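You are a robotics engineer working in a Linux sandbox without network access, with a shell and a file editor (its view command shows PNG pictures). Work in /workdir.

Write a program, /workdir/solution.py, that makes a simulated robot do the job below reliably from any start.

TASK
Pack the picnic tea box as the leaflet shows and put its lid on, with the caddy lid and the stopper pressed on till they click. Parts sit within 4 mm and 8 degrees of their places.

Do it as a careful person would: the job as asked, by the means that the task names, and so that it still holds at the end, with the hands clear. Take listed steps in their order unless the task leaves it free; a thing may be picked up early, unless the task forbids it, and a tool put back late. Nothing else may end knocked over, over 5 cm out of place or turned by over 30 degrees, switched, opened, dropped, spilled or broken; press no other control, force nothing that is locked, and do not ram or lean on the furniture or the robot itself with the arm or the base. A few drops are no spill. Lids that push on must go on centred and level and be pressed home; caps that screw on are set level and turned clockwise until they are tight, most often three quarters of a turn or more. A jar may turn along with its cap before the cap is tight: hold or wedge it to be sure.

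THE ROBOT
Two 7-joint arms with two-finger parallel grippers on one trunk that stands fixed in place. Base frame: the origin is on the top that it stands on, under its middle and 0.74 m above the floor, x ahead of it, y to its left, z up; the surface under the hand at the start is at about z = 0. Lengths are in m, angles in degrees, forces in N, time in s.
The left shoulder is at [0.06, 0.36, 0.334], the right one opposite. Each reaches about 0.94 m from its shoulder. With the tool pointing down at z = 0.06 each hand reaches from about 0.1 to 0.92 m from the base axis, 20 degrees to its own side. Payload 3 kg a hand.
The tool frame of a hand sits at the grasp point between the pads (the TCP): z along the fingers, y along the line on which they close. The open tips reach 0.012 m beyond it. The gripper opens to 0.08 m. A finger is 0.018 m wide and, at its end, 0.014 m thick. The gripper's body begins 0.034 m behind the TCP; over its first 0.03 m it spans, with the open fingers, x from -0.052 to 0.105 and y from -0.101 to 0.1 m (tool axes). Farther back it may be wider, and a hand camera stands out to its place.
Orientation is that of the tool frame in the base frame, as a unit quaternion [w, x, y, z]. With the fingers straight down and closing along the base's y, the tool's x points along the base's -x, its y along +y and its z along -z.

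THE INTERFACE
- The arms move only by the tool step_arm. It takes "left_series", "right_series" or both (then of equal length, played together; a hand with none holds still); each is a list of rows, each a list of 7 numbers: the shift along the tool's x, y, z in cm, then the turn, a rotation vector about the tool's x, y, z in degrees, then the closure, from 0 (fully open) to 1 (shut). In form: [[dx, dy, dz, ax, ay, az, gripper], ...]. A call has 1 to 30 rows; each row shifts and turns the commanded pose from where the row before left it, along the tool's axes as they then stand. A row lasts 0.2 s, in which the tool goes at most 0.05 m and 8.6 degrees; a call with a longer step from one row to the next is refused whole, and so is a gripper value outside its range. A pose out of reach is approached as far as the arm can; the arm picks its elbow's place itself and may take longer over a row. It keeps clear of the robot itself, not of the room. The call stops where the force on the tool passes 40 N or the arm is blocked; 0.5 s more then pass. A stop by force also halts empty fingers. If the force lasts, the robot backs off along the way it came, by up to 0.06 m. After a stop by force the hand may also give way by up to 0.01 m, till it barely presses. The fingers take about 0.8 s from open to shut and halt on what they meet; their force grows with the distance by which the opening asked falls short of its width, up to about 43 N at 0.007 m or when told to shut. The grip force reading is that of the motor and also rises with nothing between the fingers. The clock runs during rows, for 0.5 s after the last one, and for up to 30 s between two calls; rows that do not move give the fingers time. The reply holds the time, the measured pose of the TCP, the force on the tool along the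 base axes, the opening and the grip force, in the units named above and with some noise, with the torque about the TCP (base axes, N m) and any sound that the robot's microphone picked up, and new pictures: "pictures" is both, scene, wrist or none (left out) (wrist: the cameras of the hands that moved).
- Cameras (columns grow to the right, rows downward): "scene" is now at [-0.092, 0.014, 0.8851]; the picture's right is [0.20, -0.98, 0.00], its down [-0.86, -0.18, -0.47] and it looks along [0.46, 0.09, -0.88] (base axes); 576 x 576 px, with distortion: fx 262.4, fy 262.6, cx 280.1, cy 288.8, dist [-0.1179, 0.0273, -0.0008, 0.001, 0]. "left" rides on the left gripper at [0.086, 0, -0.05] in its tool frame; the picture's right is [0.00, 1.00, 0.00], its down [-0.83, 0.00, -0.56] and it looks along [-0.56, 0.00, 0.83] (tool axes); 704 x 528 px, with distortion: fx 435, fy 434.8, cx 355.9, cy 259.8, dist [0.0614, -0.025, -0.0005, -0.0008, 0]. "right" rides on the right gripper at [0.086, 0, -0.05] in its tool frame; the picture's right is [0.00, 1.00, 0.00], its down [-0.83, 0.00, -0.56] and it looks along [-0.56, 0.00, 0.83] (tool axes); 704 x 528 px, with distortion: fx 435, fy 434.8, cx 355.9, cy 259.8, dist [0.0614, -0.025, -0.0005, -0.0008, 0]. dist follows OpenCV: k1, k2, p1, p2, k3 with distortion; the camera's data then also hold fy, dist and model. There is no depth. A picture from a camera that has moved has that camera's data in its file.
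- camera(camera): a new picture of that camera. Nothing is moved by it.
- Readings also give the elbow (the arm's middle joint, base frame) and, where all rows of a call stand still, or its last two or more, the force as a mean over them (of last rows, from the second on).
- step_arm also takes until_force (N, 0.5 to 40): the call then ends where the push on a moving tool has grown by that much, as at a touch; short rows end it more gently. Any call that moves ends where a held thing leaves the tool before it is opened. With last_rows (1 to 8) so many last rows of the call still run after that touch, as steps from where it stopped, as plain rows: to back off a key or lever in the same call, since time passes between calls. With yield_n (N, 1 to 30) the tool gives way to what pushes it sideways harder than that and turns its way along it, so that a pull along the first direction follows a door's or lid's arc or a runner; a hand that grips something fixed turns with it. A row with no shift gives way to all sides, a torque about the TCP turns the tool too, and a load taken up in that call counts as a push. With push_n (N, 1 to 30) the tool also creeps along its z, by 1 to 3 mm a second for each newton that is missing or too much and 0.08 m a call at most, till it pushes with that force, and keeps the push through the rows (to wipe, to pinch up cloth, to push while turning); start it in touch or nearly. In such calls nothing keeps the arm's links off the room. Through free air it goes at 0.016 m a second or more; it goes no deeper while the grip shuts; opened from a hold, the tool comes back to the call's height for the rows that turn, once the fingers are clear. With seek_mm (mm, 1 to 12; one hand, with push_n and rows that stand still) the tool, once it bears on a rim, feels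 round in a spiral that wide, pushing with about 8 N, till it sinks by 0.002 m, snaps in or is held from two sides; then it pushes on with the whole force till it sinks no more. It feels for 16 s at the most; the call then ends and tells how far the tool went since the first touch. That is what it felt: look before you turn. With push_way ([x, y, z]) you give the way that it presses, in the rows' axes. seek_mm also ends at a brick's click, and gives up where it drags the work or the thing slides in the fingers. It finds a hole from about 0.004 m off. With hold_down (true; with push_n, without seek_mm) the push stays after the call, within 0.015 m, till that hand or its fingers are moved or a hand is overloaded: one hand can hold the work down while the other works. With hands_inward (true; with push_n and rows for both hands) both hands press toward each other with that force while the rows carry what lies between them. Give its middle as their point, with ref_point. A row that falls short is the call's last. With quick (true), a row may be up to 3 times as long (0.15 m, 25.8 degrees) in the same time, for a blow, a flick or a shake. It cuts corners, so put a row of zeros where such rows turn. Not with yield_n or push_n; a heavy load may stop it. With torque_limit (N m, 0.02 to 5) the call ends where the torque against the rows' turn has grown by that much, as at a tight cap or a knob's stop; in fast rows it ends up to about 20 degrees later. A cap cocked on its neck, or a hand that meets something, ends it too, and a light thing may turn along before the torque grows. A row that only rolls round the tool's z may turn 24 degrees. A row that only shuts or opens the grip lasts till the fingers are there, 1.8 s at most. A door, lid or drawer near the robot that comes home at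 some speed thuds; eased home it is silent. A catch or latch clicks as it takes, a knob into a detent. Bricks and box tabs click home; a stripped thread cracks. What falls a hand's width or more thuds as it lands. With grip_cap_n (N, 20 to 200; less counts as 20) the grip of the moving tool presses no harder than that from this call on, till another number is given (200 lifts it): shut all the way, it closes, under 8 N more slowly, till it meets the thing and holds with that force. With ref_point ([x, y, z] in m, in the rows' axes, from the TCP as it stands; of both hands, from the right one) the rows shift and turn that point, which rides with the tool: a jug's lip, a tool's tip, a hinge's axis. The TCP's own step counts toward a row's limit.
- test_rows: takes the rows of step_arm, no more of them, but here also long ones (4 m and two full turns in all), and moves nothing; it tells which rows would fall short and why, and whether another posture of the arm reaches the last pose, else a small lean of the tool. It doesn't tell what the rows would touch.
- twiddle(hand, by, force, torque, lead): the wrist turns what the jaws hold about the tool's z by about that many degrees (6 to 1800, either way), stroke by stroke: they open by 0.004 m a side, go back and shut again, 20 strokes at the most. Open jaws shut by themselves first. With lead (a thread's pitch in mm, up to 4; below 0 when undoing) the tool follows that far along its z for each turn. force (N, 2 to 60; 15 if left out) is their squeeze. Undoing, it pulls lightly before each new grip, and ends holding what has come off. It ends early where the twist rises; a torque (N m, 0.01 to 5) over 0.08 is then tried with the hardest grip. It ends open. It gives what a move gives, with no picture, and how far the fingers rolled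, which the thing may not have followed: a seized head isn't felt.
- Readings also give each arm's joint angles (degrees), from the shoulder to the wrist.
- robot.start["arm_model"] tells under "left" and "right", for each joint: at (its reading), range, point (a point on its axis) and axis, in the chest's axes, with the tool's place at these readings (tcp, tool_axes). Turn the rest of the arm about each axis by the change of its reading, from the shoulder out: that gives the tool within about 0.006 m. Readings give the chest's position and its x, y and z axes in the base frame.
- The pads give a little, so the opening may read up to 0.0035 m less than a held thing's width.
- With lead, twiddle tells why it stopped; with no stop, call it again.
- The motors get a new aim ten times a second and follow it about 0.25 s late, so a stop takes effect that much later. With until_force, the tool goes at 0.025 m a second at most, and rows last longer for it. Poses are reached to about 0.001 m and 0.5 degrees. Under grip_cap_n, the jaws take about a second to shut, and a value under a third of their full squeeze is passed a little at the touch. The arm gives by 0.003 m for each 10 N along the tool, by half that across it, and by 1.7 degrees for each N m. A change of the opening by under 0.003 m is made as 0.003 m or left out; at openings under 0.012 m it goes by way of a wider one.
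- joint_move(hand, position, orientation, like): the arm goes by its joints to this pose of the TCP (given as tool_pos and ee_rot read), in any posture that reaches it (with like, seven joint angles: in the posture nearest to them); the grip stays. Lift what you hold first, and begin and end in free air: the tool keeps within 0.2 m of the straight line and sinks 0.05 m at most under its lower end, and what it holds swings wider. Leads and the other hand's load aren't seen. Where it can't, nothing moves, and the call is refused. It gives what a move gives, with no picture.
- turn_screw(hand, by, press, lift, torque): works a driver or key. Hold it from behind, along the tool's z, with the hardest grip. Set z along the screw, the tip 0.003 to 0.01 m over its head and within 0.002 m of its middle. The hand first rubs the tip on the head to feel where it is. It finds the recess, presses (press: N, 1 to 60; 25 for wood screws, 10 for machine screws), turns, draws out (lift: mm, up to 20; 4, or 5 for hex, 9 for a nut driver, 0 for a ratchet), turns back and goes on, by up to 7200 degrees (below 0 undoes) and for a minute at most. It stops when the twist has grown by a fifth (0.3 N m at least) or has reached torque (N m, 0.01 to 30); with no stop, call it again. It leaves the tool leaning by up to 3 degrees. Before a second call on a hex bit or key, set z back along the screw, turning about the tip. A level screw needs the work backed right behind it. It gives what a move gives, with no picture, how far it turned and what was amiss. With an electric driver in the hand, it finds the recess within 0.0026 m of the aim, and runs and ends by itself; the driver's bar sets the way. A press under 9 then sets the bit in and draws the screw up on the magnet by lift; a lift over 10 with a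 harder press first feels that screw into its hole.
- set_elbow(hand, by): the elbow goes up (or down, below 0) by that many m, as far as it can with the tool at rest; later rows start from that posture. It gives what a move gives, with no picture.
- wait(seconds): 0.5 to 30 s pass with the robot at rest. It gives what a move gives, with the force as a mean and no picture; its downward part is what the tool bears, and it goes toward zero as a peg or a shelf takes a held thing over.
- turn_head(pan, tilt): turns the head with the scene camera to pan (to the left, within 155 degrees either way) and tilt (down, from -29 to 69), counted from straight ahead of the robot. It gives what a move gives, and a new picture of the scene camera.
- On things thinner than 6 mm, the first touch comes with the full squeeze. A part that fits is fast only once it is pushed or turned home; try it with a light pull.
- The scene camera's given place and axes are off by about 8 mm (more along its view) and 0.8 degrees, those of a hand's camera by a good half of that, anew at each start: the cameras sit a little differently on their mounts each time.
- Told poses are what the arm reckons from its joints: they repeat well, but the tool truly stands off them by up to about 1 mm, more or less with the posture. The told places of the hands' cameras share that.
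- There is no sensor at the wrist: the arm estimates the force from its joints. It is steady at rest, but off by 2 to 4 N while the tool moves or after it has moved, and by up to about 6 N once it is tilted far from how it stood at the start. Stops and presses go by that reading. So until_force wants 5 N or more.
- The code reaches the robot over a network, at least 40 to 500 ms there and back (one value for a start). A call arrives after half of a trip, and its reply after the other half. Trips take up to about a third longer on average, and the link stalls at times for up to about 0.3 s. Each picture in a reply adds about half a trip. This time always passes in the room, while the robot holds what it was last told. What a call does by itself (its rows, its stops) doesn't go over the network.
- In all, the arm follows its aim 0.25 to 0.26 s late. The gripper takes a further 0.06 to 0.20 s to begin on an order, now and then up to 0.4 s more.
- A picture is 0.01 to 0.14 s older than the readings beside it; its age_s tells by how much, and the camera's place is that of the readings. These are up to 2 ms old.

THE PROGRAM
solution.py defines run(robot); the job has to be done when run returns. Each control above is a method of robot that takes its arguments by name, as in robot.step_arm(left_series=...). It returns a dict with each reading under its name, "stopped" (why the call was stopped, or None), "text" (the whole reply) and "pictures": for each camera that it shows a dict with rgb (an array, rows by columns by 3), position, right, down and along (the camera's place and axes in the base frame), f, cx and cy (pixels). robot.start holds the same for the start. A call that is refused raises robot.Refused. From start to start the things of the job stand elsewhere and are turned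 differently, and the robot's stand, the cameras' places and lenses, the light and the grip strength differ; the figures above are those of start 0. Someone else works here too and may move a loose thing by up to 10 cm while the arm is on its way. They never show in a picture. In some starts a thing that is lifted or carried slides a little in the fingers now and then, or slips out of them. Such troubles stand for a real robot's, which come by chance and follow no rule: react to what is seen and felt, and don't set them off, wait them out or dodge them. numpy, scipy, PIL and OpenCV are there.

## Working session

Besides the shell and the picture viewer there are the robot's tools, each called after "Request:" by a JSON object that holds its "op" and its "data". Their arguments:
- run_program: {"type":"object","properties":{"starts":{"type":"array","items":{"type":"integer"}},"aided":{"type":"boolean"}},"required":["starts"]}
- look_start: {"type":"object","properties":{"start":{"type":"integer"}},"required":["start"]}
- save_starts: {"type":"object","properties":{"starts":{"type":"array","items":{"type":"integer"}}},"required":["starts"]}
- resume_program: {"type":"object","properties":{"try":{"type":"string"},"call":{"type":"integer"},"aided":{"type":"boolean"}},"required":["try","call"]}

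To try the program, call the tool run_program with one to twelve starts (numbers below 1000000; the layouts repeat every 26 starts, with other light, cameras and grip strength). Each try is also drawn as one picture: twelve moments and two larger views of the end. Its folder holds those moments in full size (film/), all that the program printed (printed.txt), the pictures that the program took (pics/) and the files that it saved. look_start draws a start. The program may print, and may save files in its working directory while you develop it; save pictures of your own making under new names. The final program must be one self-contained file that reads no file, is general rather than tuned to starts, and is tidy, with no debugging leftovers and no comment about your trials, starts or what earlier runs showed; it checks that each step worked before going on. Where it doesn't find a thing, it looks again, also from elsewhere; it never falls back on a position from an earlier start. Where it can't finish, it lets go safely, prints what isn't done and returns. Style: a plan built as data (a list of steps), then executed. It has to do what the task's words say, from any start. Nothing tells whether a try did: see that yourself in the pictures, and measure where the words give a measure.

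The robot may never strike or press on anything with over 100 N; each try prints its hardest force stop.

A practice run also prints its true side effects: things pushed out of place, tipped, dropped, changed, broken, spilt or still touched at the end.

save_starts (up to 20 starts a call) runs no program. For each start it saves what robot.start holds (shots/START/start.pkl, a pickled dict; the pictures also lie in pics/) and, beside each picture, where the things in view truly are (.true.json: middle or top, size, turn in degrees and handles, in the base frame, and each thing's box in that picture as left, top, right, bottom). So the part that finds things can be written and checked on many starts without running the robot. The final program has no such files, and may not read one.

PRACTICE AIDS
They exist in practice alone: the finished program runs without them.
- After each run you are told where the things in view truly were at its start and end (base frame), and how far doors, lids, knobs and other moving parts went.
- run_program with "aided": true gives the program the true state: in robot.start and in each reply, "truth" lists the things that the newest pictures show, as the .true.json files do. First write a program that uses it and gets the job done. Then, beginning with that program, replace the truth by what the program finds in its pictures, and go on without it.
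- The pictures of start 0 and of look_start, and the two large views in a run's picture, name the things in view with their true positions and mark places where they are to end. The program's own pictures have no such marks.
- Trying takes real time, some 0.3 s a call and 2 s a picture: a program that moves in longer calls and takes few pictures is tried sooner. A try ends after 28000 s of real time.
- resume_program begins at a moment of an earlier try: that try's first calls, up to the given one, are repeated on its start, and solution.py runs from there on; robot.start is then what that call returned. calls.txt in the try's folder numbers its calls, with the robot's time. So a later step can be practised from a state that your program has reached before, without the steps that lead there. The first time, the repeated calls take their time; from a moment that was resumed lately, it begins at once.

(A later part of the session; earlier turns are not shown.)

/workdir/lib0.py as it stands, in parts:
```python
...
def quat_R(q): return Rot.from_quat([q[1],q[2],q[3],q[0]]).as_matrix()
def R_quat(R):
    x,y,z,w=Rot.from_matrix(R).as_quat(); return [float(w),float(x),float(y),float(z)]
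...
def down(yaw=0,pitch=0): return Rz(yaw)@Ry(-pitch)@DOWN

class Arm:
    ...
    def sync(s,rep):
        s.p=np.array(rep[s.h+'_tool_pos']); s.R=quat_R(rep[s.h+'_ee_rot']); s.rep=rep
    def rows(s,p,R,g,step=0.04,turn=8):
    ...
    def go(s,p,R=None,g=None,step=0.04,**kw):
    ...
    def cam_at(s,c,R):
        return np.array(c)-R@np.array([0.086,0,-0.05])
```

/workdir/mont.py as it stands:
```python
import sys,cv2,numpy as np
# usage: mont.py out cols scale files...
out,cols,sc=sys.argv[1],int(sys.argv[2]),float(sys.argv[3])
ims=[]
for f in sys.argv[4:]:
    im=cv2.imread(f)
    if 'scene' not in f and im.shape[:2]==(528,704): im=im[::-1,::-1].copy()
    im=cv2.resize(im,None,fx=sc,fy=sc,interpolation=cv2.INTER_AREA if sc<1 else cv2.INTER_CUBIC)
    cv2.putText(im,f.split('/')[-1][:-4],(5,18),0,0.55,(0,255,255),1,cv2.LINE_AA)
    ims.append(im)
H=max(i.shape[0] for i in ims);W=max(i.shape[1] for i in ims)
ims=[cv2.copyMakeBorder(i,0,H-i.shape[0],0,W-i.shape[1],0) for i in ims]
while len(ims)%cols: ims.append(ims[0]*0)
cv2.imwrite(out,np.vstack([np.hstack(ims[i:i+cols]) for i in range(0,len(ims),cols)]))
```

View /workdir/tmp/a.png

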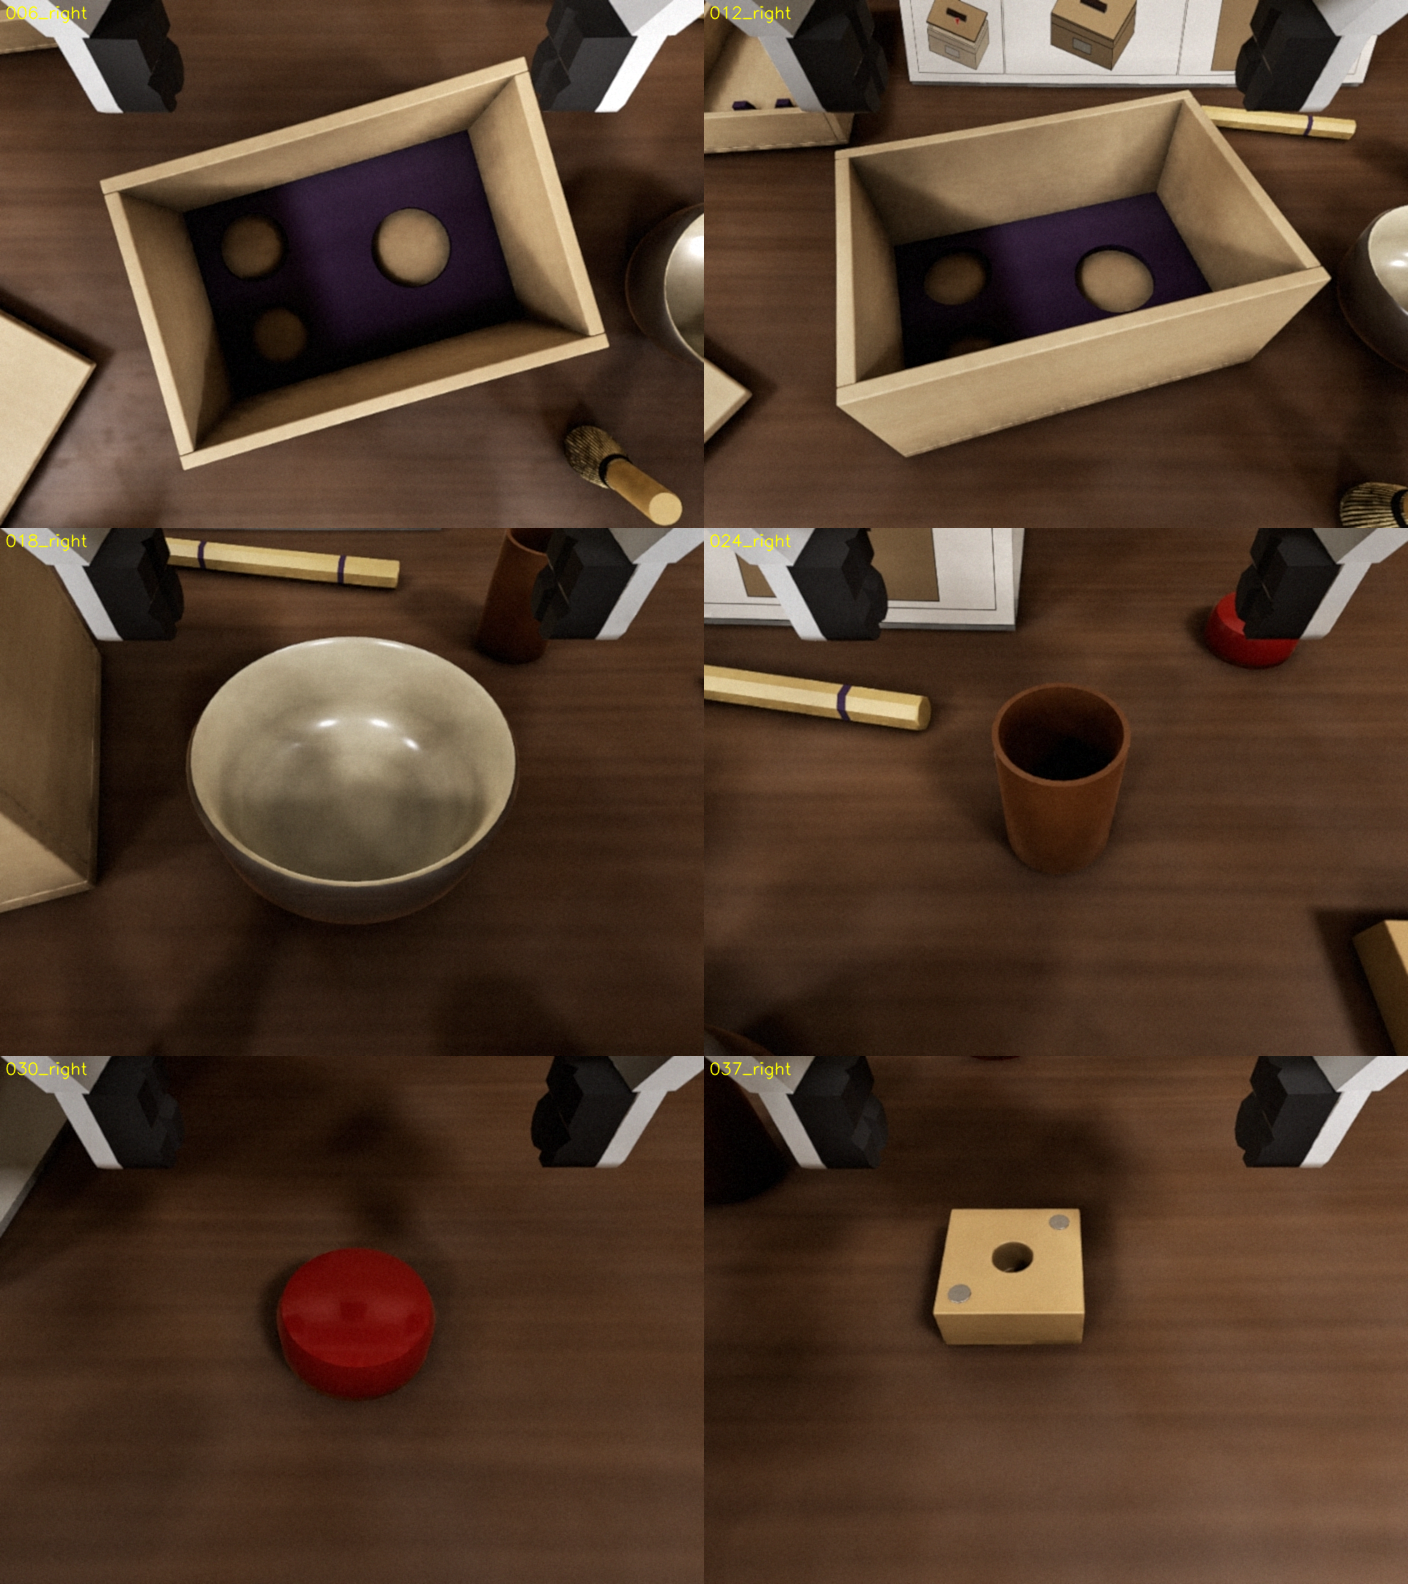

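View /workdir/tmp/b.png

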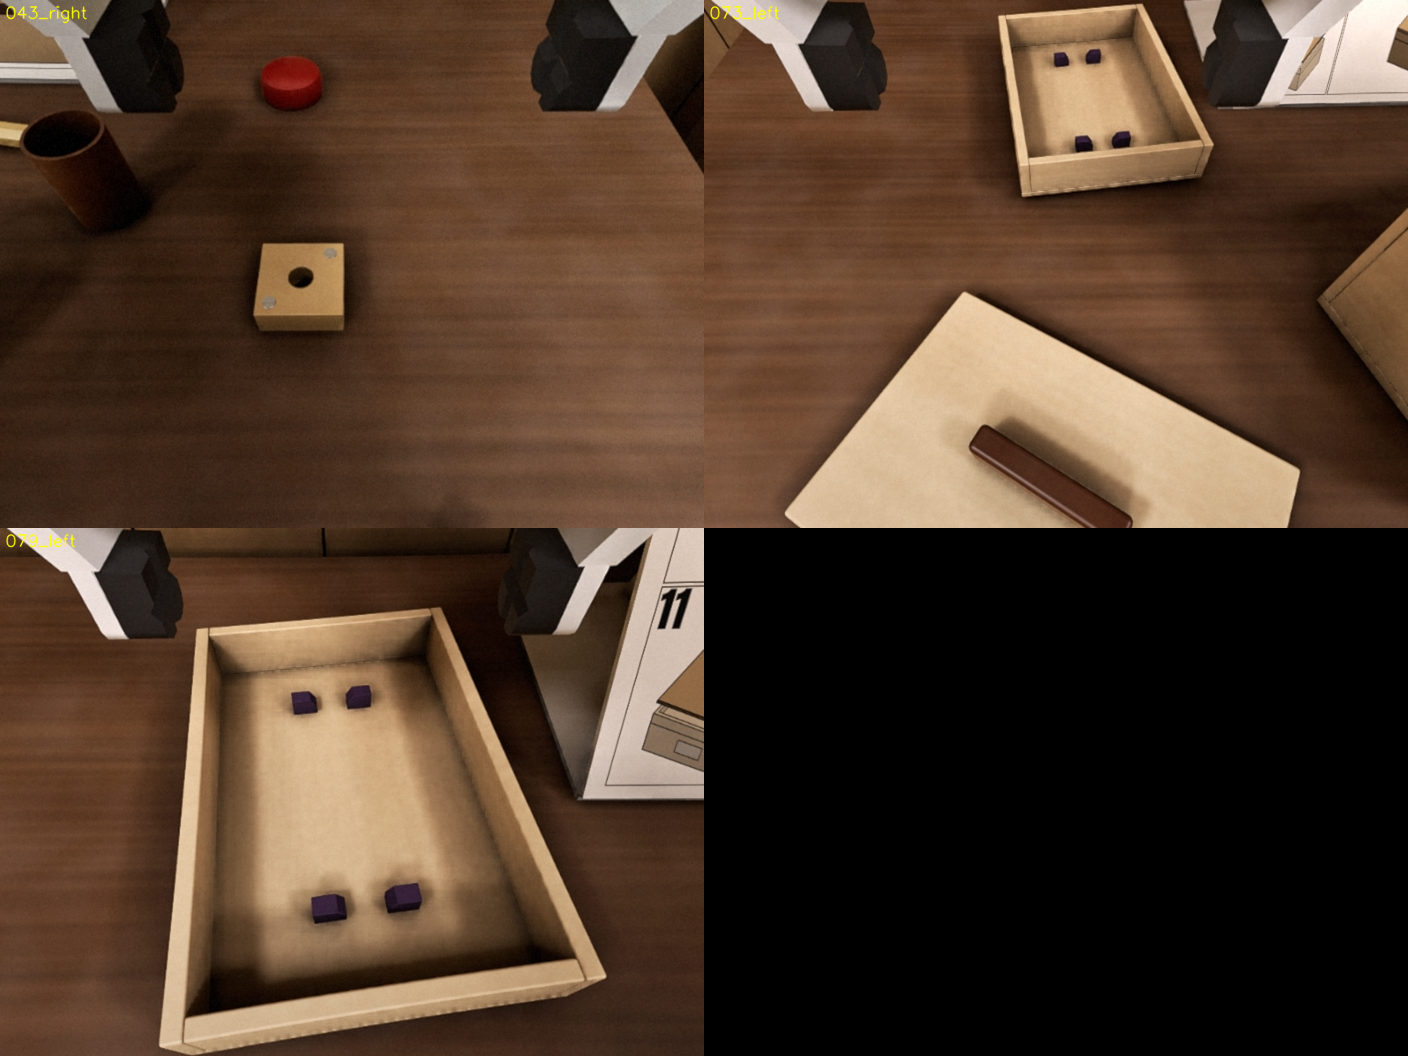

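```bash
cd /workdir; cat > lay.py <<'EOF'
import json,numpy as np,glob,pickle
names=['picnic tea box','picnic tea bowl','red tea caddy','red caddy lid','brown whisk tube','picnic whisk','blue sweet flask','straw stopper','inner tea tray','tea scoop case','tea box lid','tea box leaflet']
print('   '+''.join(f'{n.split()[-1]+n[0]:>12}' for n in names))
for i in range(26):
    T={}
    for f in glob.glob(f'shots/{i}/pics/*.true.json'):
        for t in json.load(open(f))['things']: T[t['name']]=t
    s=f'{i:2d} '
    for n in names:
        if n not in T: s+=' '*12; continue
        c=np.array(T[n]['centre'][:2])
        rl=np.linalg.norm(c-[0.06,0.36]); rr=np.linalg.norm(c-[0.06,-0.36])
        ok=(0.29<rl<0.8)+2*(0.29<rr<0.8)
        s+=f'  {rl*100:3.0f}/{rr*100:3.0f} {"!LRB"[ok]} ' if 'leaf' not in n else f' {c} {T[n]["yaw"]}'
    st=pickle.load(open(f'shots/{i}/start.pkl','rb'))
    print(s, [ (T[n]['tilt']) for n in T if T[n]['tilt']], set(T)-set(names), T['picnic tea box']['foot_top_z'])
for i in range(26):
    st=pickle.load(open(f'shots/{i}/start.pkl','rb'))
    print(i,st['left_tool_pos'],st['left_joint angles'],st['right_tool_pos'],st['right_joint angles'],st['head pan, tilt'],st['pictures']['right']['f'],st['pictures']['left']['f'])
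EOF
python3 lay.py
```

```text
           boxp       bowlp      caddyr        lidr       tubeb      whiskp      flaskb    stoppers       trayi       caset        lidt    leaflett
 0    35/ 56 B    51/ 37 B    52/ 24 L    80/ 49 R    65/ 41 B    40/ 37 B    61/ 16 L    74/ 18 L    50/ 90 L    59/ 54 B    20/ 81 !  [0.65  0.059] -90.0 [90] set() [0.0, 0.092]
 1    52/ 43 B    56/ 22 L   100/ 34 R    84/ 30 R    76/ 28 L    58/ 54 B    69/ 30 B    75/ 48 B    39/ 66 B    92/ 46 R    20/ 54 R  [ 0.678 -0.177] -92.0 [90] set() [0.0, 0.092]
 2    39/ 54 B    22/ 50 R    70/ 44 B    73/ 28 L    26/ 54 R    67/ 52 B    45/ 34 B    51/ 62 B    55/100 L    58/ 41 B    20/ 77 R  [0.638 0.122] -91.0 [90] set() [0.0, 0.092]
 3    46/ 33 B    72/ 37 B   100/ 46 R                66/ 19 L    60/ 54 B    57/ 24 L    67/ 49 B    51/ 71 B    82/ 21 !    20/ 58 R  [ 0.659 -0.161] -89.0 [90] set() [0.0, 0.092]
 4    47/ 60 B    45/ 34 B    32/ 52 B    61/ 29 B    50/ 22 L    75/ 21 L    63/ 18 L    49/ 40 B    50/ 94 L    65/ 43 B    20/ 75 R  [0.689 0.05 ] -90.0 [90] set() [0.0, 0.092]
 5    59/ 33 B    72/ 21 L    84/ 42 R   102/ 35 R    72/ 47 B                81/ 34 R   108/ 45 R    53/ 59 B    95/ 44 R    31/ 47 B  [ 0.669 -0.301] -90.0 [90] set() [0.0, 0.092]
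 6    44/ 59 B    52/ 36 B    80/ 28 L    47/ 29 L    67/ 39 B    63/ 30 B    40/ 44 B    77/ 40 B    39/ 84 L    61/ 51 B    18/ 70 R  [0.689 0.05 ] -90.0 [90] set() [0.0, 0.092]
 7    67/ 35 B    82/ 24 !   100/ 51 R                59/ 18 L    90/ 44 R    91/ 38 R                39/ 60 B   108/ 38 R    35/ 41 B  [ 0.669 -0.236] -92.0 [] set() [0.0, 0.092]
 8    27/ 61 R    51/ 42 B    68/ 18 L    64/ 48 B    54/ 58 B    38/ 43 B    52/ 30 B    74/ 29 L    46/ 97 L    38/ 74 B    22/ 85 !  [0.654 0.125] -91.0 [90] set() [0.0, 0.092]
 9    53/ 43 B    64/ 25 L    69/ 43 B    76/ 25 L    65/ 54 B    86/ 25 !    89/ 38 R    97/ 39 R    48/ 73 B    87/ 48 R    22/ 55 R  [ 0.689 -0.15 ] -90.0 [90] set() [0.0, 0.092]
10    60/ 43 B    70/ 29 B    84/ 43 R    70/ 14 L    56/ 28 L    83/ 27 !    56/ 21 L    98/ 46 R    52/ 77 B   105/ 44 R    30/ 49 B  [ 0.641 -0.194] -90.0 [90] set() [0.0, 0.092]
11    57/ 38 B    54/ 24 L    77/ 31 B    95/ 48 R    56/ 58 B               103/ 40 R    93/ 29 !    48/ 74 B    73/ 21 L    24/ 55 R  [ 0.689 -0.15 ] -90.0 [90] set() [0.0, 0.092]
12    44/ 62 B    47/ 32 B    63/ 42 B    72/ 33 B    61/ 60 B    63/ 33 B    73/ 24 L    87/ 37 R    35/ 78 B    50/ 49 B    24/ 51 R  [ 0.689 -0.05 ] -90.0 [90] set() [0.0, 0.092]
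13    65/ 41 B    56/ 17 L    88/ 39 R   112/ 48 R    62/ 21 L    71/ 23 L                86/ 46 R    43/ 67 B    92/ 40 R    32/ 44 B  [ 0.662 -0.243] -89.0 [90] set() [0.0, 0.092]
14    62/ 33 B    83/ 32 R    88/ 48 R    66/ 15 L   102/ 32 R    97/ 41 R    86/ 15 !    90/ 24 !    51/ 67 B   106/ 56 R    34/ 47 B  [ 0.689 -0.25 ] -90.0 [90] set() [0.0, 0.092]
15    56/ 37 B    45/ 29 L    83/ 43 R    83/ 35 R    79/ 22 L    71/ 23 L    71/ 48 B    78/ 45 B    48/ 70 B    98/ 50 R    21/ 64 R  [ 0.661 -0.155] -90.0 [90] set() [0.0, 0.092]
16    24/ 53 R    53/ 36 B    57/ 22 L    44/ 31 B    84/ 51 R    63/ 17 L    65/ 33 B    73/ 42 B    45/ 63 B    61/ 45 B    30/ 88 L  [0.689 0.05 ] -90.0 [90] set() [0.0, 0.092]
17    40/ 65 B    53/ 37 B    56/ 17 L    49/ 29 B    58/ 45 B    78/ 27 L    38/ 40 B    45/ 48 B    25/ 84 !    81/ 51 R    22/ 58 R  [0.649 0.082] -91.0 [90] set() [0.0, 0.092]
18    35/ 51 B    48/ 37 B    67/ 36 B    29/ 43 B    50/ 22 L    73/ 17 L    75/ 44 B    79/ 33 B    52/ 87 L    61/ 47 B    24/ 75 R  [0.663 0.023] -95.0 [90] set() [0.0, 0.092]
19    58/ 43 B    80/ 20 L    72/ 41 B    50/ 25 L    69/ 30 B   104/ 44 R               100/ 46 R    47/ 78 B    91/ 43 R    27/ 59 R  [ 0.689 -0.15 ] -90.0 [90] set() [0.0, 0.092]
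20    47/ 49 B    62/ 17 L    81/ 42 R                69/ 32 B    44/ 31 B    79/ 26 L    94/ 36 R    44/ 78 B    68/ 40 B    21/ 55 R  [ 0.639 -0.1  ] -90.0 [90] set() [0.0, 0.092]
21    62/ 33 B    81/ 19 !               107/ 44 R    60/ 16 L    69/ 48 B    94/ 28 !    98/ 43 R    55/ 70 B   104/ 54 R    31/ 46 B  [ 0.65  -0.242] -90.0 [90] set() [0.0, 0.092]
22    34/ 63 B    45/ 32 B    21/ 55 R    66/ 13 L    50/ 52 B    69/ 58 B    48/ 74 B    64/ 23 L    49/103 L    74/ 32 B    23/ 85 !  [0.68  0.154] -91.0 [90] set() [0.0, 0.092]
23    65/ 42 B    80/ 29 L    91/ 35 R                48/ 48 B   100/ 36 R                            42/ 67 B    87/ 40 R    37/ 39 B  [ 0.658 -0.357] -93.0 [] set() [0.0, 0.092]
24    38/ 61 B    27/ 49 R    74/ 21 L    44/ 33 B    65/ 48 B    64/ 26 L    58/ 18 L    57/ 41 B    50/ 94 L    79/ 45 B    24/ 84 !  [0.687 0.031] -90.0 [90] set() [0.0, 0.092]
25    53/ 55 B    52/ 21 L    39/ 38 B    86/ 26 !    31/ 56 B    41/ 42 B    73/ 19 L    74/ 33 B    48/ 86 L    58/ 37 B    17/ 68 R  [ 0.667 -0.066] -90.0 [90] set() [0.0, 0.092]
0 [0.5361, 0.4175, 0.2813] [-6.8, -8.0, -0.1, 135.8, 0.0, 52.2, -6.9] [0.5337, -0.1032, 0.2834] [59.9, 1.8, -31.5, 124.2, 1.2, 54.3, 27.6] [11.6, 61.9] 435.0 435.0
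1 [0.5664, 0.0531, 0.2771] [27.2, 10.7, 4.2, 113.1, -0.8, 56.4, 31.7] [0.4758, -0.3167, 0.368] [1.0, -24.2, 4.4, 138.2, 2.0, 66.0, 4.3] [-12.2, 67.3] 435.0 435.0
2 [0.561, 0.37, 0.2748] [-0.6, -4.0, -0.5, 132.3, -0.1, 51.7, -1.1] [0.688, -0.1157, 0.3573] [21.1, 22.0, 0.2, 84.8, -0.1, 73.3, 21.3] [7.9, 62.1] 435.0 435.0
3 [0.6548, 0.1027, 0.2856] [19.7, 19.6, 4.2, 99.1, -1.6, 61.4, 24.4] [0.5568, -0.3385, 0.278] [3.7, -4.9, -1.2, 132.8, -0.1, 52.0, 2.6] [-12.2, 65.7] 435.0 435.0
4 [0.4967, 0.4697, 0.3213] [-14.2, -16.0, 0.0, 137.7, 0.0, 58.2, -14.2] [0.5605, -0.0904, 0.291] [23.9, 5.9, 4.6, 117.4, -0.7, 56.8, 28.7] [1.9, 64.4] 435.0 435.0
5 [0.5528, -0.0894, 0.2835] [38.0, 23.1, 5.1, 94.2, -2.2, 62.8, 43.7] [0.4064, -0.4616, 0.3568] [-15.2, -34.7, -1.0, 148.1, -0.6, 66.6, -15.8] [-21.3, 62.7] 435.0 435.0
6 [0.5318, 0.1757, 0.2793] [15.3, -3.5, 6.0, 130.9, 0.4, 52.5, 21.0] [0.6007, -0.3078, 0.2647] [4.2, 3.6, 1.3, 124.5, -0.1, 51.8, 5.6] [4.9, 62.2] 435.0 435.0
7 [0.593, -0.119, 0.298] [40.0, 32.4, 2.7, 77.3, -1.6, 70.3, 42.7] [0.4611, -0.4889, 0.3063] [-18.2, -20.2, 0.4, 144.1, 0.1, 56.0, -18.0] [-24.4, 63.3] 435.0 435.0
8 [0.5227, 0.4218, 0.3057] [-8.5, -12.0, 0.9, 136.2, 0.2, 55.8, -7.8] [0.4847, 0.0229, 0.2838] [36.4, 6.9, 5.9, 117.2, -0.9, 55.9, 42.7] [13.7, 62.4] 435.0 435.0
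9 [0.4853, -0.008, 0.3288] [35.5, 2.7, 5.5, 115.7, -0.3, 61.6, 41.1] [0.4429, -0.4519, 0.3323] [-15.1, -27.2, 1.6, 146.1, 0.7, 60.8, -14.1] [-8.1, 65.7] 435.0 435.0
10 [0.5702, 0.0302, 0.3411] [27.9, 9.9, 5.3, 104.4, -1.0, 65.7, 33.6] [0.3526, -0.4293, 0.3297] [-14.7, -46.6, 1.3, 159.6, 1.0, 67.0, -14.2] [-14.0, 65.5] 435.0 435.0
11 [0.6002, -0.0411, 0.3061] [32.3, 23.2, 5.1, 90.6, -2.2, 66.2, 37.9] [0.3275, -0.4906, 0.365] [-23.4, -48.6, -2.3, 155.5, -1.8, 73.0, -24.3] [-14.4, 61.2] 435.0 435.0
12 [0.542, 0.2273, 0.2997] [10.7, -6.0, 4.6, 130.6, 0.6, 55.4, 14.9] [0.6135, -0.2422, 0.2669] [6.2, 7.1, 5.9, 119.6, -0.8, 53.3, 12.6] [0.8, 65.6] 435.0 435.0
13 [0.5772, -0.0377, 0.2674] [33.2, 21.4, 5.0, 99.2, -2.1, 59.5, 38.9] [0.3766, -0.4569, 0.2929] [-21.6, -37.4, 4.6, 159.5, 3.3, 57.8, -19.7] [-18.0, 64.7] 435.0 435.0
14 [0.5836, -0.0799, 0.3322] [38.5, 24.5, 1.9, 84.7, -0.9, 70.8, 40.5] [0.0687, -0.7795, 0.37] [-86.0, -23.9, -2.5, 137.7, -1.1, 66.3, -87.9] [-21.4, 63.3] 435.0 435.0
15 [0.571, 0.0834, 0.331] [25.0, 5.8, 3.6, 111.4, -0.4, 62.8, 28.7] [0.4604, -0.3757, 0.3534] [-1.8, -26.8, -0.3, 142.5, -0.3, 64.3, -2.0] [1.5, 64.1] 435.0 435.0
16 [0.5719, 0.3598, 0.2683] [0.2, -1.6, -0.2, 130.5, 0.0, 51.2, 0.0] [0.594, -0.2383, 0.365] [8.1, -1.3, 4.7, 115.2, 0.2, 66.2, 12.7] [12.2, 60.7] 435.0 435.0
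17 [0.5394, 0.4383, 0.3653] [-9.3, -12.0, 0.0, 127.1, 0.0, 64.9, -9.3] [0.6557, -0.1692, 0.329] [13.8, 13.6, 4.3, 101.2, -1.1, 65.2, 18.5] [6.5, 65.9] 435.0 435.0
18 [0.6253, 0.2823, 0.3511] [4.1, 3.1, 3.7, 111.8, -0.2, 65.1, 7.9] [0.5697, -0.2057, 0.3285] [10.8, -2.3, 6.0, 121.8, 0.2, 60.5, 16.7] [3.4, 63.7] 435.0 435.0
19 [0.5714, -0.0087, 0.2868] [31.8, 16.4, 4.4, 103.5, -1.4, 60.1, 36.7] [0.4728, -0.4819, 0.3475] [-16.9, -21.0, 0.4, 138.5, 0.2, 62.5, -16.5] [-11.5, 64.0] 435.0 435.0
20 [0.6038, 0.1114, 0.2814] [20.6, 11.3, 4.2, 111.6, -1.0, 57.1, 25.2] [0.5621, -0.3104, 0.3026] [2.8, -5.5, 2.8, 129.6, 0.3, 55.8, 5.4] [-9.6, 67.1] 435.0 435.0
21 [0.4851, -0.007, 0.2941] [36.4, 4.5, 4.5, 118.7, -0.4, 56.8, 41.1] [0.4321, -0.4669, 0.2651] [-17.0, -23.0, 1.1, 153.2, 0.5, 49.7, -16.5] [-22.5, 64.1] 435.0 435.0
22 [0.4165, 0.5272, 0.2706] [-27.7, -22.3, 2.6, 151.7, 1.3, 50.6, -26.2] [0.6533, 0.0465, 0.2766] [33.2, 33.8, 1.6, 78.1, -1.0, 68.1, 35.0] [16.3, 63.9] 435.0 435.0
23 [0.625, -0.046, 0.2669] [40.7, 29.4, -6.2, 86.9, 3.4, 63.8, 33.8] [0.5732, -0.3598, 0.2665] [1.9, -1.3, -1.9, 130.5, 0.0, 50.8, 0.0] [-17.1, 65.5] 435.0 435.0
24 [0.4671, 0.3145, 0.3419] [5.0, -24.6, 1.2, 142.5, 0.6, 62.0, 6.0] [0.5533, -0.0845, 0.3382] [24.3, 2.8, 5.0, 114.2, -0.3, 63.1, 29.4] [8.2, 62.7] 435.0 435.0
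25 [0.4691, 0.3296, 0.3356] [3.2, -24.1, 0.9, 143.0, 0.4, 61.2, 3.9] [0.5881, -0.1473, 0.3321] [17.1, 3.7, 4.9, 113.9, -0.4, 62.4, 22.2] [-3.0, 64.4] 435.0 435.0
```

```bash
cd /workdir; cat > kin0.py <<'EOF'
import numpy as np
from scipy.spatial.transform import Rotation as Rot
def rot(axis,a):
    a=np.asarray(a,float); c,s=np.cos(a),np.sin(a)
    R=np.zeros(a.shape+(3,3)); i,j=(axis+1)%3,(axis+2)%3
    R[...,axis,axis]=1; R[...,i,i]=c; R[...,j,j]=c; R[...,i,j]=-s; R[...,j,i]=s
    return R
DH=[(0,0,0),(0,0,-90),(0,.316,90),(.0825,0,90),(-.0825,.384,-90),(0,0,90),(.088,0,90)]
class Kin:
    def __init__(s,hand,start=None):
        s.sg=1 if hand=='right' else -1
        s.S=np.array([0.06,-0.36*s.sg,0.3339])
        s.sign=np.array([s.sg,1,s.sg,-1,s.sg,-1,s.sg]); s.off=np.array([0,0,0,0,0,180.,0])
        rng=np.array([[-164.0, 164.0], [-99.0, 99.0], [-164.0, 164.0], [6.0, 174.0], [-164.0, 164.0], [-33.0, 179.0], [-209.0, 119.0]])
        lim=np.sort([s.q(rng[:,0]),s.q(rng[:,1])],axis=0); s.lo,s.hi=lim
    def q(s,reading): return np.radians(s.sign*np.array(reading)+s.off)
    def reading(s,q): return (np.degrees(q)-s.off)*s.sign
    def frames(s,q):
        q=np.asarray(q); R=np.broadcast_to(np.eye(3),q.shape[:-1]+(3,3)); p=np.broadcast_to(s.S,q.shape[:-1]+(3,))
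        Rs,ps=[R],[p]
        for k,(a,d,al) in enumerate(DH):
            p=p+a*R[...,0]; R=R@rot(0,np.radians(al))@rot(2,q[...,k]); p=p+d*R[...,2]
            Rs.append(R); ps.append(p)
        Rs.append(R*[-1,-1,1]); ps.append(p+0.207*R[...,2])
        return np.stack(ps,-2),np.stack(Rs,-3)
    def fk(s,q):
        p,R=s.frames(q); return p[...,8,:],R[...,8,:,:]
    def ik(s,p,R,n=72):
        q7=np.linspace(s.lo[6],s.hi[6],n)
        z=R[:,2]; x6=-(np.cos(q7)[:,None]*R[:,0]-np.sin(q7)[:,None]*R[:,1]); y6=-z; z6=np.cross(x6,y6)
        V=p-0.207*z-0.088*x6-s.S
        A,B=.316*.384-.0825**2,-.0825*.7
        K=((V*V).sum(1)-.316**2-.384**2-2*.0825**2)/2/np.hypot(A,B)
        out=[]
        with np.errstate(invalid='ignore'):
            q4=np.arctan2(B,A)-np.arccos(K); c,sn=np.cos(q4),np.sin(q4)
            vx=.0825*c+.316*sn-.0825; vy=-.0825*sn+.316*c+.384
            a,b=(V*x6).sum(1),V@y6
            for br in (1,-1):
                q6=np.arctan2(a,b)+br*np.arccos(vy/np.hypot(a,b)); q6=(q6+1)%(2*np.pi)-1
                z5=np.sin(q6)[:,None]*x6+np.cos(q6)[:,None]*y6; x5=np.cos(q6)[:,None]*x6-np.sin(q6)[:,None]*y6
                x4=(V-vy[:,None]*z5)/vx[:,None]; z4=np.cross(x4,z5)
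                q5=np.arctan2(-(x5*z4).sum(1),(x5*x4).sum(1))
                R3=np.stack([x4,z5,z4],-1)@(rot(0,np.pi/2)@rot(2,q4)).swapaxes(-1,-2)
                for e in (1,-1):
                    q2=e*np.arccos(np.clip(R3[:,2,2],-1,1)); q1=np.arctan2(e*R3[:,1,2],e*R3[:,0,2]); q3=np.arctan2(e*R3[:,2,1],-e*R3[:,2,0])
                    out.append(np.stack([q1,q2,q3,q4,q5,q6,q7],1))
        Q=np.vstack(out)
        return Q[((Q>=s.lo)&(Q<=s.hi)).all(1)]
EOF
python3 - <<'EOF'
import sys; sys.path.insert(0,'/workdir')
from kin0 import *
from lib0 import *
import pickle
np.set_printoptions(precision=4,suppress=True,linewidth=200)
for i in [0,1,14]:
  st=pickle.load(open(f'/workdir/shots/{i}/start.pkl','rb'))
  for h in ('left','right'):
    K=Kin(h); q=K.q(st['arm_model'][h]['at']); p,R=K.fk(q)
    print(h,p-st[h+'_tool_pos'],np.degrees(Rot.from_matrix(R.T@quat_R(st[h+'_ee_rot'])).as_rotvec()),st['chest position'])
    Q=K.ik(p,R); pp,RR=K.fk(Q); print(len(Q),abs(pp-p).max(),abs(RR-R).max())
K=Kin('right')
for r in (0.13,0.16,0.2,0.25):
  for z in (0.02,0.12,0.2):
    for yaw in (0,180):
      Q=K.ik(np.array([0.06+r,-0.36,z]),down(yaw))
      m=np.minimum(Q-K.lo,K.hi-Q).min(1)
      if len(Q): print(r,z,yaw,len(Q),np.round(K.reading(Q[m.argmax()])),np.degrees(m.max()).round())
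EOF
```

```text
left [-0.0001  0.0003 -0.0002] [-0.0135 -0.0185  0.0492] [-0.0001, -0.0, 0.3339]
45 6.106226635438361e-16 1.35080748669969e-15
right [-0.0001  0.0002  0.    ] [-0.0049 -0.0168 -0.01  ] [-0.0001, -0.0, 0.3339]
40 2.6645352591003757e-15 5.497962111619681e-15
left [ 0.0001 -0.0002 -0.0002] [-0.0302  0.0362 -0.056 ] [-0.0, 0.0001, 0.334]
35 1.4988010832439613e-15 2.5157827210353645e-15
right [0.0002 0.0001 0.    ] [ 0.0071  0.018  -0.0136] [-0.0, 0.0001, 0.334]
49 4.440892098500626e-16 8.814563662307151e-16
left [-0.0001 -0.      0.0001] [-0.0035  0.0028 -0.0047] [0.0001, -0.0, 0.3338]
26 6.661338147750939e-16 1.3895541618388907e-15
right [ 0.0001 -0.0003 -0.0002] [ 0.0465  0.0053 -0.002 ] [0.0001, -0.0, 0.3338]
38 5.551115123125783e-16 1.2813101274433691e-15
0.13 0.02 0 16 [  23.   15.   -8.  170.  160.    6. -144.] 4.0
0.13 0.02 180 23 [ 23.  15.  -8. 170. 159.   6.  36.] 4.0
0.13 0.12 0 2 [-147.   15.  156.  174.  163.  -21. -154.] 0.0
0.16 0.02 0 33 [  19.   16.   -4.  166.  154.    3. -140.] 8.0
0.16 0.02 180 39 [ -17.   16.    4.  166. -156.    2.  -38.] 8.0
0.16 0.12 0 24 [-130.   12.  140.  169.  158.  -22. -149.] 5.0
0.16 0.12 180 36 [-130.   12.  140.  169.  158.  -22.   31.] 5.0
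0.2 0.02 0 47 [  10.   18.    3.  160.  148.   -2. -135.] 14.0
0.2 0.02 180 53 [  -9.   18.   -3.  160. -150.   -2.  -43.] 14.0
0.2 0.12 0 30 [-100.   11.  111.  163.  153.  -24. -144.] 9.0
0.2 0.12 180 42 [ 102.   11. -111.  163. -155.  -23.  -33.] 9.0
0.25 0.02 0 93 [  -2.   22.   14.  153.  141.   -8. -130.] 21.0
0.25 0.02 180 83 [   2.   22.  -13.  152. -143.   -8.  -47.] 21.0
0.25 0.12 0 24 [ -67.   11.   75.  153.  154.  -26. -149.] 7.0
0.25 0.12 180 36 [  66.   11.  -73.  153. -156.  -26.  -29.] 7.0
0.25 0.2 0 4 [-124.   93.  110.  173.  -71.   95.   50.] 1.0
0.25 0.2 180 2 [-124.   92.  110.  173.  -71.   95. -130.] 1.0
```

```bash
cd /workdir; cat > ex3.py <<'EOF'
import time
def run(robot):
    np.set_printoptions(precision=4,suppress=True,linewidth=200)
    L=Arm(robot,'left'); A=Arm(robot,'right')
    K={'left':Kin('left'),'right':Kin('right')}
    def jm(arm,q):
        k=K[arm.h]; p,R=k.fk(q)
        try:
            t0=time.time()
            rep=robot.joint_move(hand=arm.h,position=[float(v) for v in p],orientation=R_quat(R),like=[float(v) for v in k.reading(q)])
        except robot.Refused as e:
            print('REFUSED',np.round(k.reading(q)),p,e); return False
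        arm.sync(rep); print('jm',np.round(k.reading(q),1),rep[arm.h+'_joint angles'],arm.p-p,rep['time'],rep['stopped'],round(time.time()-t0,2),[l for l in rep['text'].split('\n') if not l.startswith(('left','right','chest','head','time'))]); return True
    def best(arm,p,R,w=0.2):
        k=K[arm.h]; Q=k.ik(np.array(p),R,300); cur=k.q(arm.rep[arm.h+'_joint angles'])
        m=np.minimum(np.minimum(Q-k.lo,k.hi-Q).min(1),0.4)-w*np.abs(Q-cur).sum(1)/7
        return Q[m.argmax()]
    A.go([0.40,-0.08,0.32],down(0))
    # left camera looks at the right hand from the side
    for cam,yaw,pitch in [([0.38,0.22,0.38],-90,56),]:
        R=down(yaw,pitch); jm(L,best(L,L.cam_at(cam,R),R)); robot.camera(camera='left')
    A.go([0.40,-0.08,0.32],down(-90)); robot.camera(camera='left')
    A.go([0.40,0.0,0.35],down(-90)); robot.camera(camera='left')
    A.go([0.40,0.0,0.35],down(-90),g=1); A.go(A.p); A.go(A.p); robot.camera(camera='left')
    A.go([0.40,-0.08,0.32],down(0),g=0)
    jm(L,K['left'].q([-80,-10,0,120,0,70,-80]))
    jm(A,K['right'].q([-80,-10,0,120,0,70,-80]))
    robot.turn_head(pan=0,tilt=62)
    # folded
    jm(A,best(A,[0.42,-0.36,0.15],down(90)))
    k=K['right']
    Q=k.ik(np.array([0.33,-0.36,0.13]),down(150),300); 
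    for tgt in (60,100,140):
        QQ=Q[(abs(Q[:,0])<1.5)&(abs(Q[:,2])<1.7)]
        q=QQ[np.abs(np.degrees(QQ[:,4])-tgt).argmin()]; jm(A,q)
    q=best(A,[0.238,-0.358,0.11],down(180),0.5); jm(A,q)
    robot.camera(camera='right'); robot.camera(camera='scene')
    for p in ([0.238,-0.358,0.07],[0.238,-0.358,0.04],[0.21,-0.358,0.04],[0.238,-0.358,0.11]):
        A.go(p,down(180)); print(A.rep['right_joint angles'])
    robot.camera(camera='right')
    for p in ([0.40,-0.358,0.12],[0.40,-0.358,0.2],[0.10,-0.358,0.11],[0.238,-0.358,0.2]):
        print(robot.test_rows(right_series=A.rows(p,down(180),0))['text'])
    A.go([0.40,-0.358,0.12],down(180)); print(A.rep['right_joint angles'])
    A.go([0.45,-0.358,0.2],down(180)); print(A.rep['right_joint angles'])
    print(A.rep['text'])
EOF
cat lib0.py kin0.py ex3.py > solution.py
```

```text
(no output)
```

Request:
{"op": "run_program", "data": {"starts": [0]}}

```text
start 0: the program ran to its end; ended at 60 s after 33 calls; force stops 0; side effects: none; picture: runs/005_start0/film.png
truly, at the start (base frame, m): picnic tea box middle [0.32, 0.133, 0.046], turned 106.0 degrees; picnic tea bowl middle [0.306, -0.082, 0.029], turned 32.0 degrees; red tea caddy middle [0.179, -0.15, 0.022], turned 147.0 degrees; brown whisk tube middle [0.427, -0.174, 0.029], turned 147.0 degrees; picnic whisk middle [0.198, -0.02, 0.037], turned 169.0 degrees; blue sweet flask middle [0.166, -0.241, 0.028], turned -4.0 degrees; inner tea tray middle [0.558, 0.387, 0.019], turned 8.0 degrees; tea scoop case middle [0.497, -0.035, 0.008], turned 80.0 degrees; tea box lid middle [0.248, 0.423, 0.017], turned 60.0 degrees; red caddy lid middle [0.546, -0.277, 0.009], turned -68.0 degrees; straw stopper middle [0.238,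 -0.358, 0.009], turned -152.0 degrees; tea box leaflet middle [0.65, 0.059, 0.133], turned -90.0 degrees
truly, at the end (base frame, m): picnic tea box middle [0.32, 0.133, 0.046], turned 106.0 degrees; picnic tea bowl middle [0.306, -0.082, 0.029], turned 32.0 degrees; red tea caddy middle [0.179, -0.15, 0.022], turned 147.0 degrees; brown whisk tube middle [0.427, -0.174, 0.029], turned 147.0 degrees; picnic whisk middle [0.198, -0.02, 0.037], turned 169.0 degrees; blue sweet flask middle [0.166, -0.241, 0.028], turned -4.0 degrees; inner tea tray middle [0.558, 0.387, 0.019], turned 8.0 degrees; tea scoop case middle [0.497, -0.035, 0.008], turned 80.0 degrees; tea box lid middle [0.248, 0.423, 0.017], turned 60.0 degrees; red caddy lid middle [0.546, -0.277, 0.009], turned -68.0 degrees; straw stopper middle [0.238, -0.358, 0.009], turned -152.0 degrees
.238 -0.358  0.11 ] it found no way there; nothing moved
right go [ 0.238 -0.358  0.07 ] -> [ 0.2382 -0.3585  0.0703] None [0.9, 0.8, -0.5] 0.0799 48.6
[-60.5, 9.0, 80.9, 171.5, 126.8, -11.0, 72.9]
right go [ 0.238 -0.358  0.04 ] -> [ 0.2374 -0.3572  0.04  ] None [-0.3, 2.0, -0.7] 0.0799 51.3
[8.0, 11.8, 8.9, 165.9, 144.5, -3.2, 51.8]
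right go [ 0.21  -0.358  0.04 ] -> [ 0.214  -0.3585  0.0399] None [1.0, 0.7, -1.2] 0.0799 52.4
[17.2, 10.4, 0.8, 169.3, 148.5, -0.6, 49.7]
right go [ 0.238 -0.358  0.11 ] -> [ 0.2276 -0.3584  0.0806] None [-1.1, 0.4, -1.6] 0.0799 54.4
[-49.1, 3.7, 56.7, 166.4, 164.8, -12.1, 22.6]
every row is in reach
right hand would fall short: row 1, 2, 3, 4, 5, 6 (row 1: the arm would meet the robot's body; short by 0.034 m and 0.0 degrees; another posture of the arm reaches the last pose)
right hand would fall short: row 1, 2, 3, 4 (row 1: the arm would meet the robot's body; short by 0.033 m and 0.0 degrees; no clear posture reaches the last pose from here)
right hand would fall short: row 1, 2, 3 (row 1: joint 5 at its end (1 is at the shoulder); short by 0.04 m and 0.0 degrees; no clear posture reaches the last pose from here; it does with the tool turned by [0.0, -15.0, 0.0] degrees about the base axes)
right go [ 0.4   -0.358  0.12 ] -> [ 0.4006 -0.3579  0.1198] None [-1.3, 1.1, -2.0] 0.0799 58.8
[-39.5, 20.9, 47.7, 136.1, 151.2, -33.2, 31.1]
right go [ 0.45  -0.358  0.2  ] -> [ 0.4071 -0.358   0.1312] None [-1.2, 0.0, -1.3] 0.0799 60.2
[-27.7, 16.6, 32.7, 133.9, 163.4, -32.9, 18.1]
time: 60.2
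left_tool_pos: [0.1484, 0.855, 0.3989]
left_ee_rot: [0.001, 0.002, 1.0, -0.002]
left_ft_force: [0.0, -0.9, 0.4]
left_wrist_torque: [0.03, 0.02, 0.04]
left_grip_width: 0.0799
left_grasp_force: 0.1
left_joint angles: [-79.1, -10.0, -0.7, 119.9, 0.0, 70.3, -80.0]
left_elbow: [0.0639, 0.3862, 0.6601]
right_tool_pos: [0.4071, -0.358, 0.1312]
right_ee_rot: [0.0, 1.0, -0.001, 0.003]
right_ft_force: [-1.2, 0.0, -1.3]
right_wrist_torque: [0.04, -0.13, -0.27]
right_grip_width: 0.0799
right_grasp_force: 0.1
right_joint angles: [-27.7, 16.6, 32.7, 133.9, 163.4, -32.9, 18.1]
right_elbow: [0.2199, -0.3928, 0.617]
right hand out of reach, approached as far as the arm can: row 1 (row 1: joint 5, 6 at its end (1 is at the shoulder); short by 0.018 m and 0.0 degrees)
right joints allow a turn about the tool's z of: [100.0, -230.0]
chest position: [-0.0001, -0.0, 0.3339]
chest axes: [[1.0, 0.0, 0.0], [0.0, 1.0, 0.0], [0.0, 0.0, 1.0]]
head pan, tilt: [0.0, 62.1]
```

```bash
cd /workdir; d=$(ls -d runs/* | tail -1); echo $d; head -60 $d/printed.txt | cut -c1-400; ls $d/pics/*.png
```

```text
runs/005_start0
right go [ 0.4  -0.08  0.32] -> [ 0.4002 -0.0804  0.3205] None [-0.1, 0.8, -1.5] 0.0799 1.6
jm [  -3.4  -41.9   14.8  152.5   69.4   75.2 -105.9] [-2.8, -41.9, 14.5, 152.5, 69.2, 74.7, -105.7] [ 0.     -0.0003 -0.0001] 5.0 None 3.58 []
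right go [ 0.4  -0.08  0.32] -> [ 0.4003 -0.0799  0.3202] None [0.5, 1.8, 0.0] 0.0799 9.2
right go [0.4  0.   0.35] -> [0.3991 0.0006 0.3497] None [-0.9, 0.0, -1.8] 0.0799 11.5
right go [0.4  0.   0.35] -> [ 0.3999 -0.0006  0.3501] None [0.4, 1.0, -2.0] 0.0 13.8
right go [ 0.3999 -0.0006  0.3501] -> [ 0.3999 -0.0006  0.3501] None [0.6, 1.0, -2.2] 0.0 14.9
right go [ 0.3999 -0.0006  0.3501] -> [ 0.3999 -0.0006  0.3501] None [0.5, 0.9, -2.3] 0.0 16.1
right go [ 0.4  -0.08  0.32] -> [ 0.4008 -0.08    0.3199] None [0.0, 1.7, -1.1] 0.0799 20.1
jm [-80. -10.  -0. 120.  -0.  70. -80.] [-79.2, -10.0, -0.6, 119.9, 0.0, 70.3, -80.0] [ 0.0011 -0.0008  0.0001] 24.2 None 2.9 []
jm [-80. -10.   0. 120.   0.  70. -80.] [-78.7, -10.0, -1.2, 120.1, -0.1, 69.9, -79.8] [ 0.001   0.0002 -0.0001] 28.6 None 3.82 []
jm [ -75.   -65.9   85.1  156.5   75.5   69.9 -139.9] [-74.4, -61.0, 84.8, 156.7, 72.9, 65.5, -138.6] [ 0.0001  0.0001 -0.0001] 34.7 None 4.41 []
jm [ -50.7  -44.6   72.5  173.8   66.8   46.8 -192.5] [-51.0, -45.3, 72.9, 173.8, 67.5, 47.6, -193.1] [-0.0003  0.0002 -0.0002] 37.1 None 2.22 []
REFUSED [ -58.  -79.   86.  172.   85.   79. -200.] [ 0.33 -0.36  0.13] it found no way there; nothing moved
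jm [-72.4  20.2  83.9 151.8 140.2 -32.3  76.2] [-71.6, 19.7, 82.9, 151.5, 141.1, -32.3, 75.4] [ 0.     -0.0001 -0.0001] 45.0 None 5.82 []
REFUSED [-99.  15. 115. 169. 141. -22.  53.] [ 0.238 -0.358  0.11 ] it found no way there; nothing moved
right go [ 0.238 -0.358  0.07 ] -> [ 0.2382 -0.3585  0.0703] None [0.9, 0.8, -0.5] 0.0799 48.6
[-60.5, 9.0, 80.9, 171.5, 126.8, -11.0, 72.9]
right go [ 0.238 -0.358  0.04 ] -> [ 0.2374 -0.3572  0.04  ] None [-0.3, 2.0, -0.7] 0.0799 51.3
[8.0, 11.8, 8.9, 165.9, 144.5, -3.2, 51.8]
right go [ 0.21  -0.358  0.04 ] -> [ 0.214  -0.3585  0.0399] None [1.0, 0.7, -1.2] 0.0799 52.4
[17.2, 10.4, 0.8, 169.3, 148.5, -0.6, 49.7]
right go [ 0.238 -0.358  0.11 ] -> [ 0.2276 -0.3584  0.0806] None [-1.1, 0.4, -1.6] 0.0799 54.4
[-49.1, 3.7, 56.7, 166.4, 164.8, -12.1, 22.6]
every row is in reach
right hand would fall short: row 1, 2, 3, 4, 5, 6 (row 1: the arm would meet the robot's body; short by 0.034 m and 0.0 degrees; another posture of the arm reaches the last pose)
right hand would fall short: row 1, 2, 3, 4 (row 1: the arm would meet the robot's body; short by 0.033 m and 0.0 degrees; no clear posture reaches the last pose from here)
right hand would fall short: row 1, 2, 3 (row 1: joint 5 at its end (1 is at the shoulder); short by 0.04 m and 0.0 degrees; no clear posture reaches the last pose from here; it does with the tool turned by [0.0, -15.0, 0.0] degrees about the base axes)
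right go [ 0.4   -0.358  0.12 ] -> [ 0.4006 -0.3579  0.1198] None [-1.3, 1.1, -2.0] 0.0799 58.8
[-39.5, 20.9, 47.7, 136.1, 151.2, -33.2, 31.1]
right go [ 0.45  -0.358  0.2  ] -> [ 0.4071 -0.358   0.1312] None [-1.2, 0.0, -1.3] 0.0799 60.2
[-27.7, 16.6, 32.7, 133.9, 163.4, -32.9, 18.1]
time: 60.2
left_tool_pos: [0.1484, 0.855, 0.3989]
left_ee_rot: [0.001, 0.002, 1.0, -0.002]
left_ft_force: [0.0, -0.9, 0.4]
left_wrist_torque: [0.03, 0.02, 0.04]
left_grip_width: 0.0799
left_grasp_force: 0.1
left_joint angles: [-79.1, -10.0, -0.7, 119.9, 0.0, 70.3, -80.0]
left_elbow: [0.0639, 0.3862, 0.6601]
right_tool_pos: [0.4071, -0.358, 0.1312]
right_ee_rot: [0.0, 1.0, -0.001, 0.003]
right_ft_force: [-1.2, 0.0, -1.3]
right_wrist_torque: [0.04, -0.13, -0.27]
right_grip_width: 0.0799
right_grasp_force: 0.1
right_joint angles: [-27.7, 16.6, 32.7, 133.9, 163.4, -32.9, 18.1]
right_elbow: [0.2199, -0.3928, 0.617]
right hand out of reach, approached as far as the arm can: row 1 (row 1: joint 5, 6 at its end (1 is at the shoulder); short by 0.018 m and 0.0 degrees)
right joints allow a turn about the tool's z of: [100.0, -230.0]
chest position: [-0.0001, -0.0, 0.3339]
chest axes: [[1.0, 0.0, 0.0], [0.0, 1.0, 0.0], [0.0, 0.0, 1.0]]
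head pan, tilt: [0.0, 62.1]
runs/005_start0/pics/000_left.png
runs/005_start0/pics/000_right.png
runs/005_start0/pics/000_scene.png
runs/005_start0/pics/004_left.png
runs/005_start0/pics/006_left.png
runs/005_start0/pics/009_left.png
runs/005_start0/pics/013_left.png
runs/005_start0/pics/019_scene.png
runs/005_start0/pics/027_right.png
runs/005_start0/pics/028_scene.png
runs/005_start0/pics/034_right.png
```

```bash
cd /workdir; P=runs/005_start0/pics; python3 mont.py tmp/a.png 3 0.9 $P/004_left.png $P/006_left.png $P/009_left.png $P/013_left.png $P/019_scene.png $P/028_scene.png
```

```text
(no output)
```

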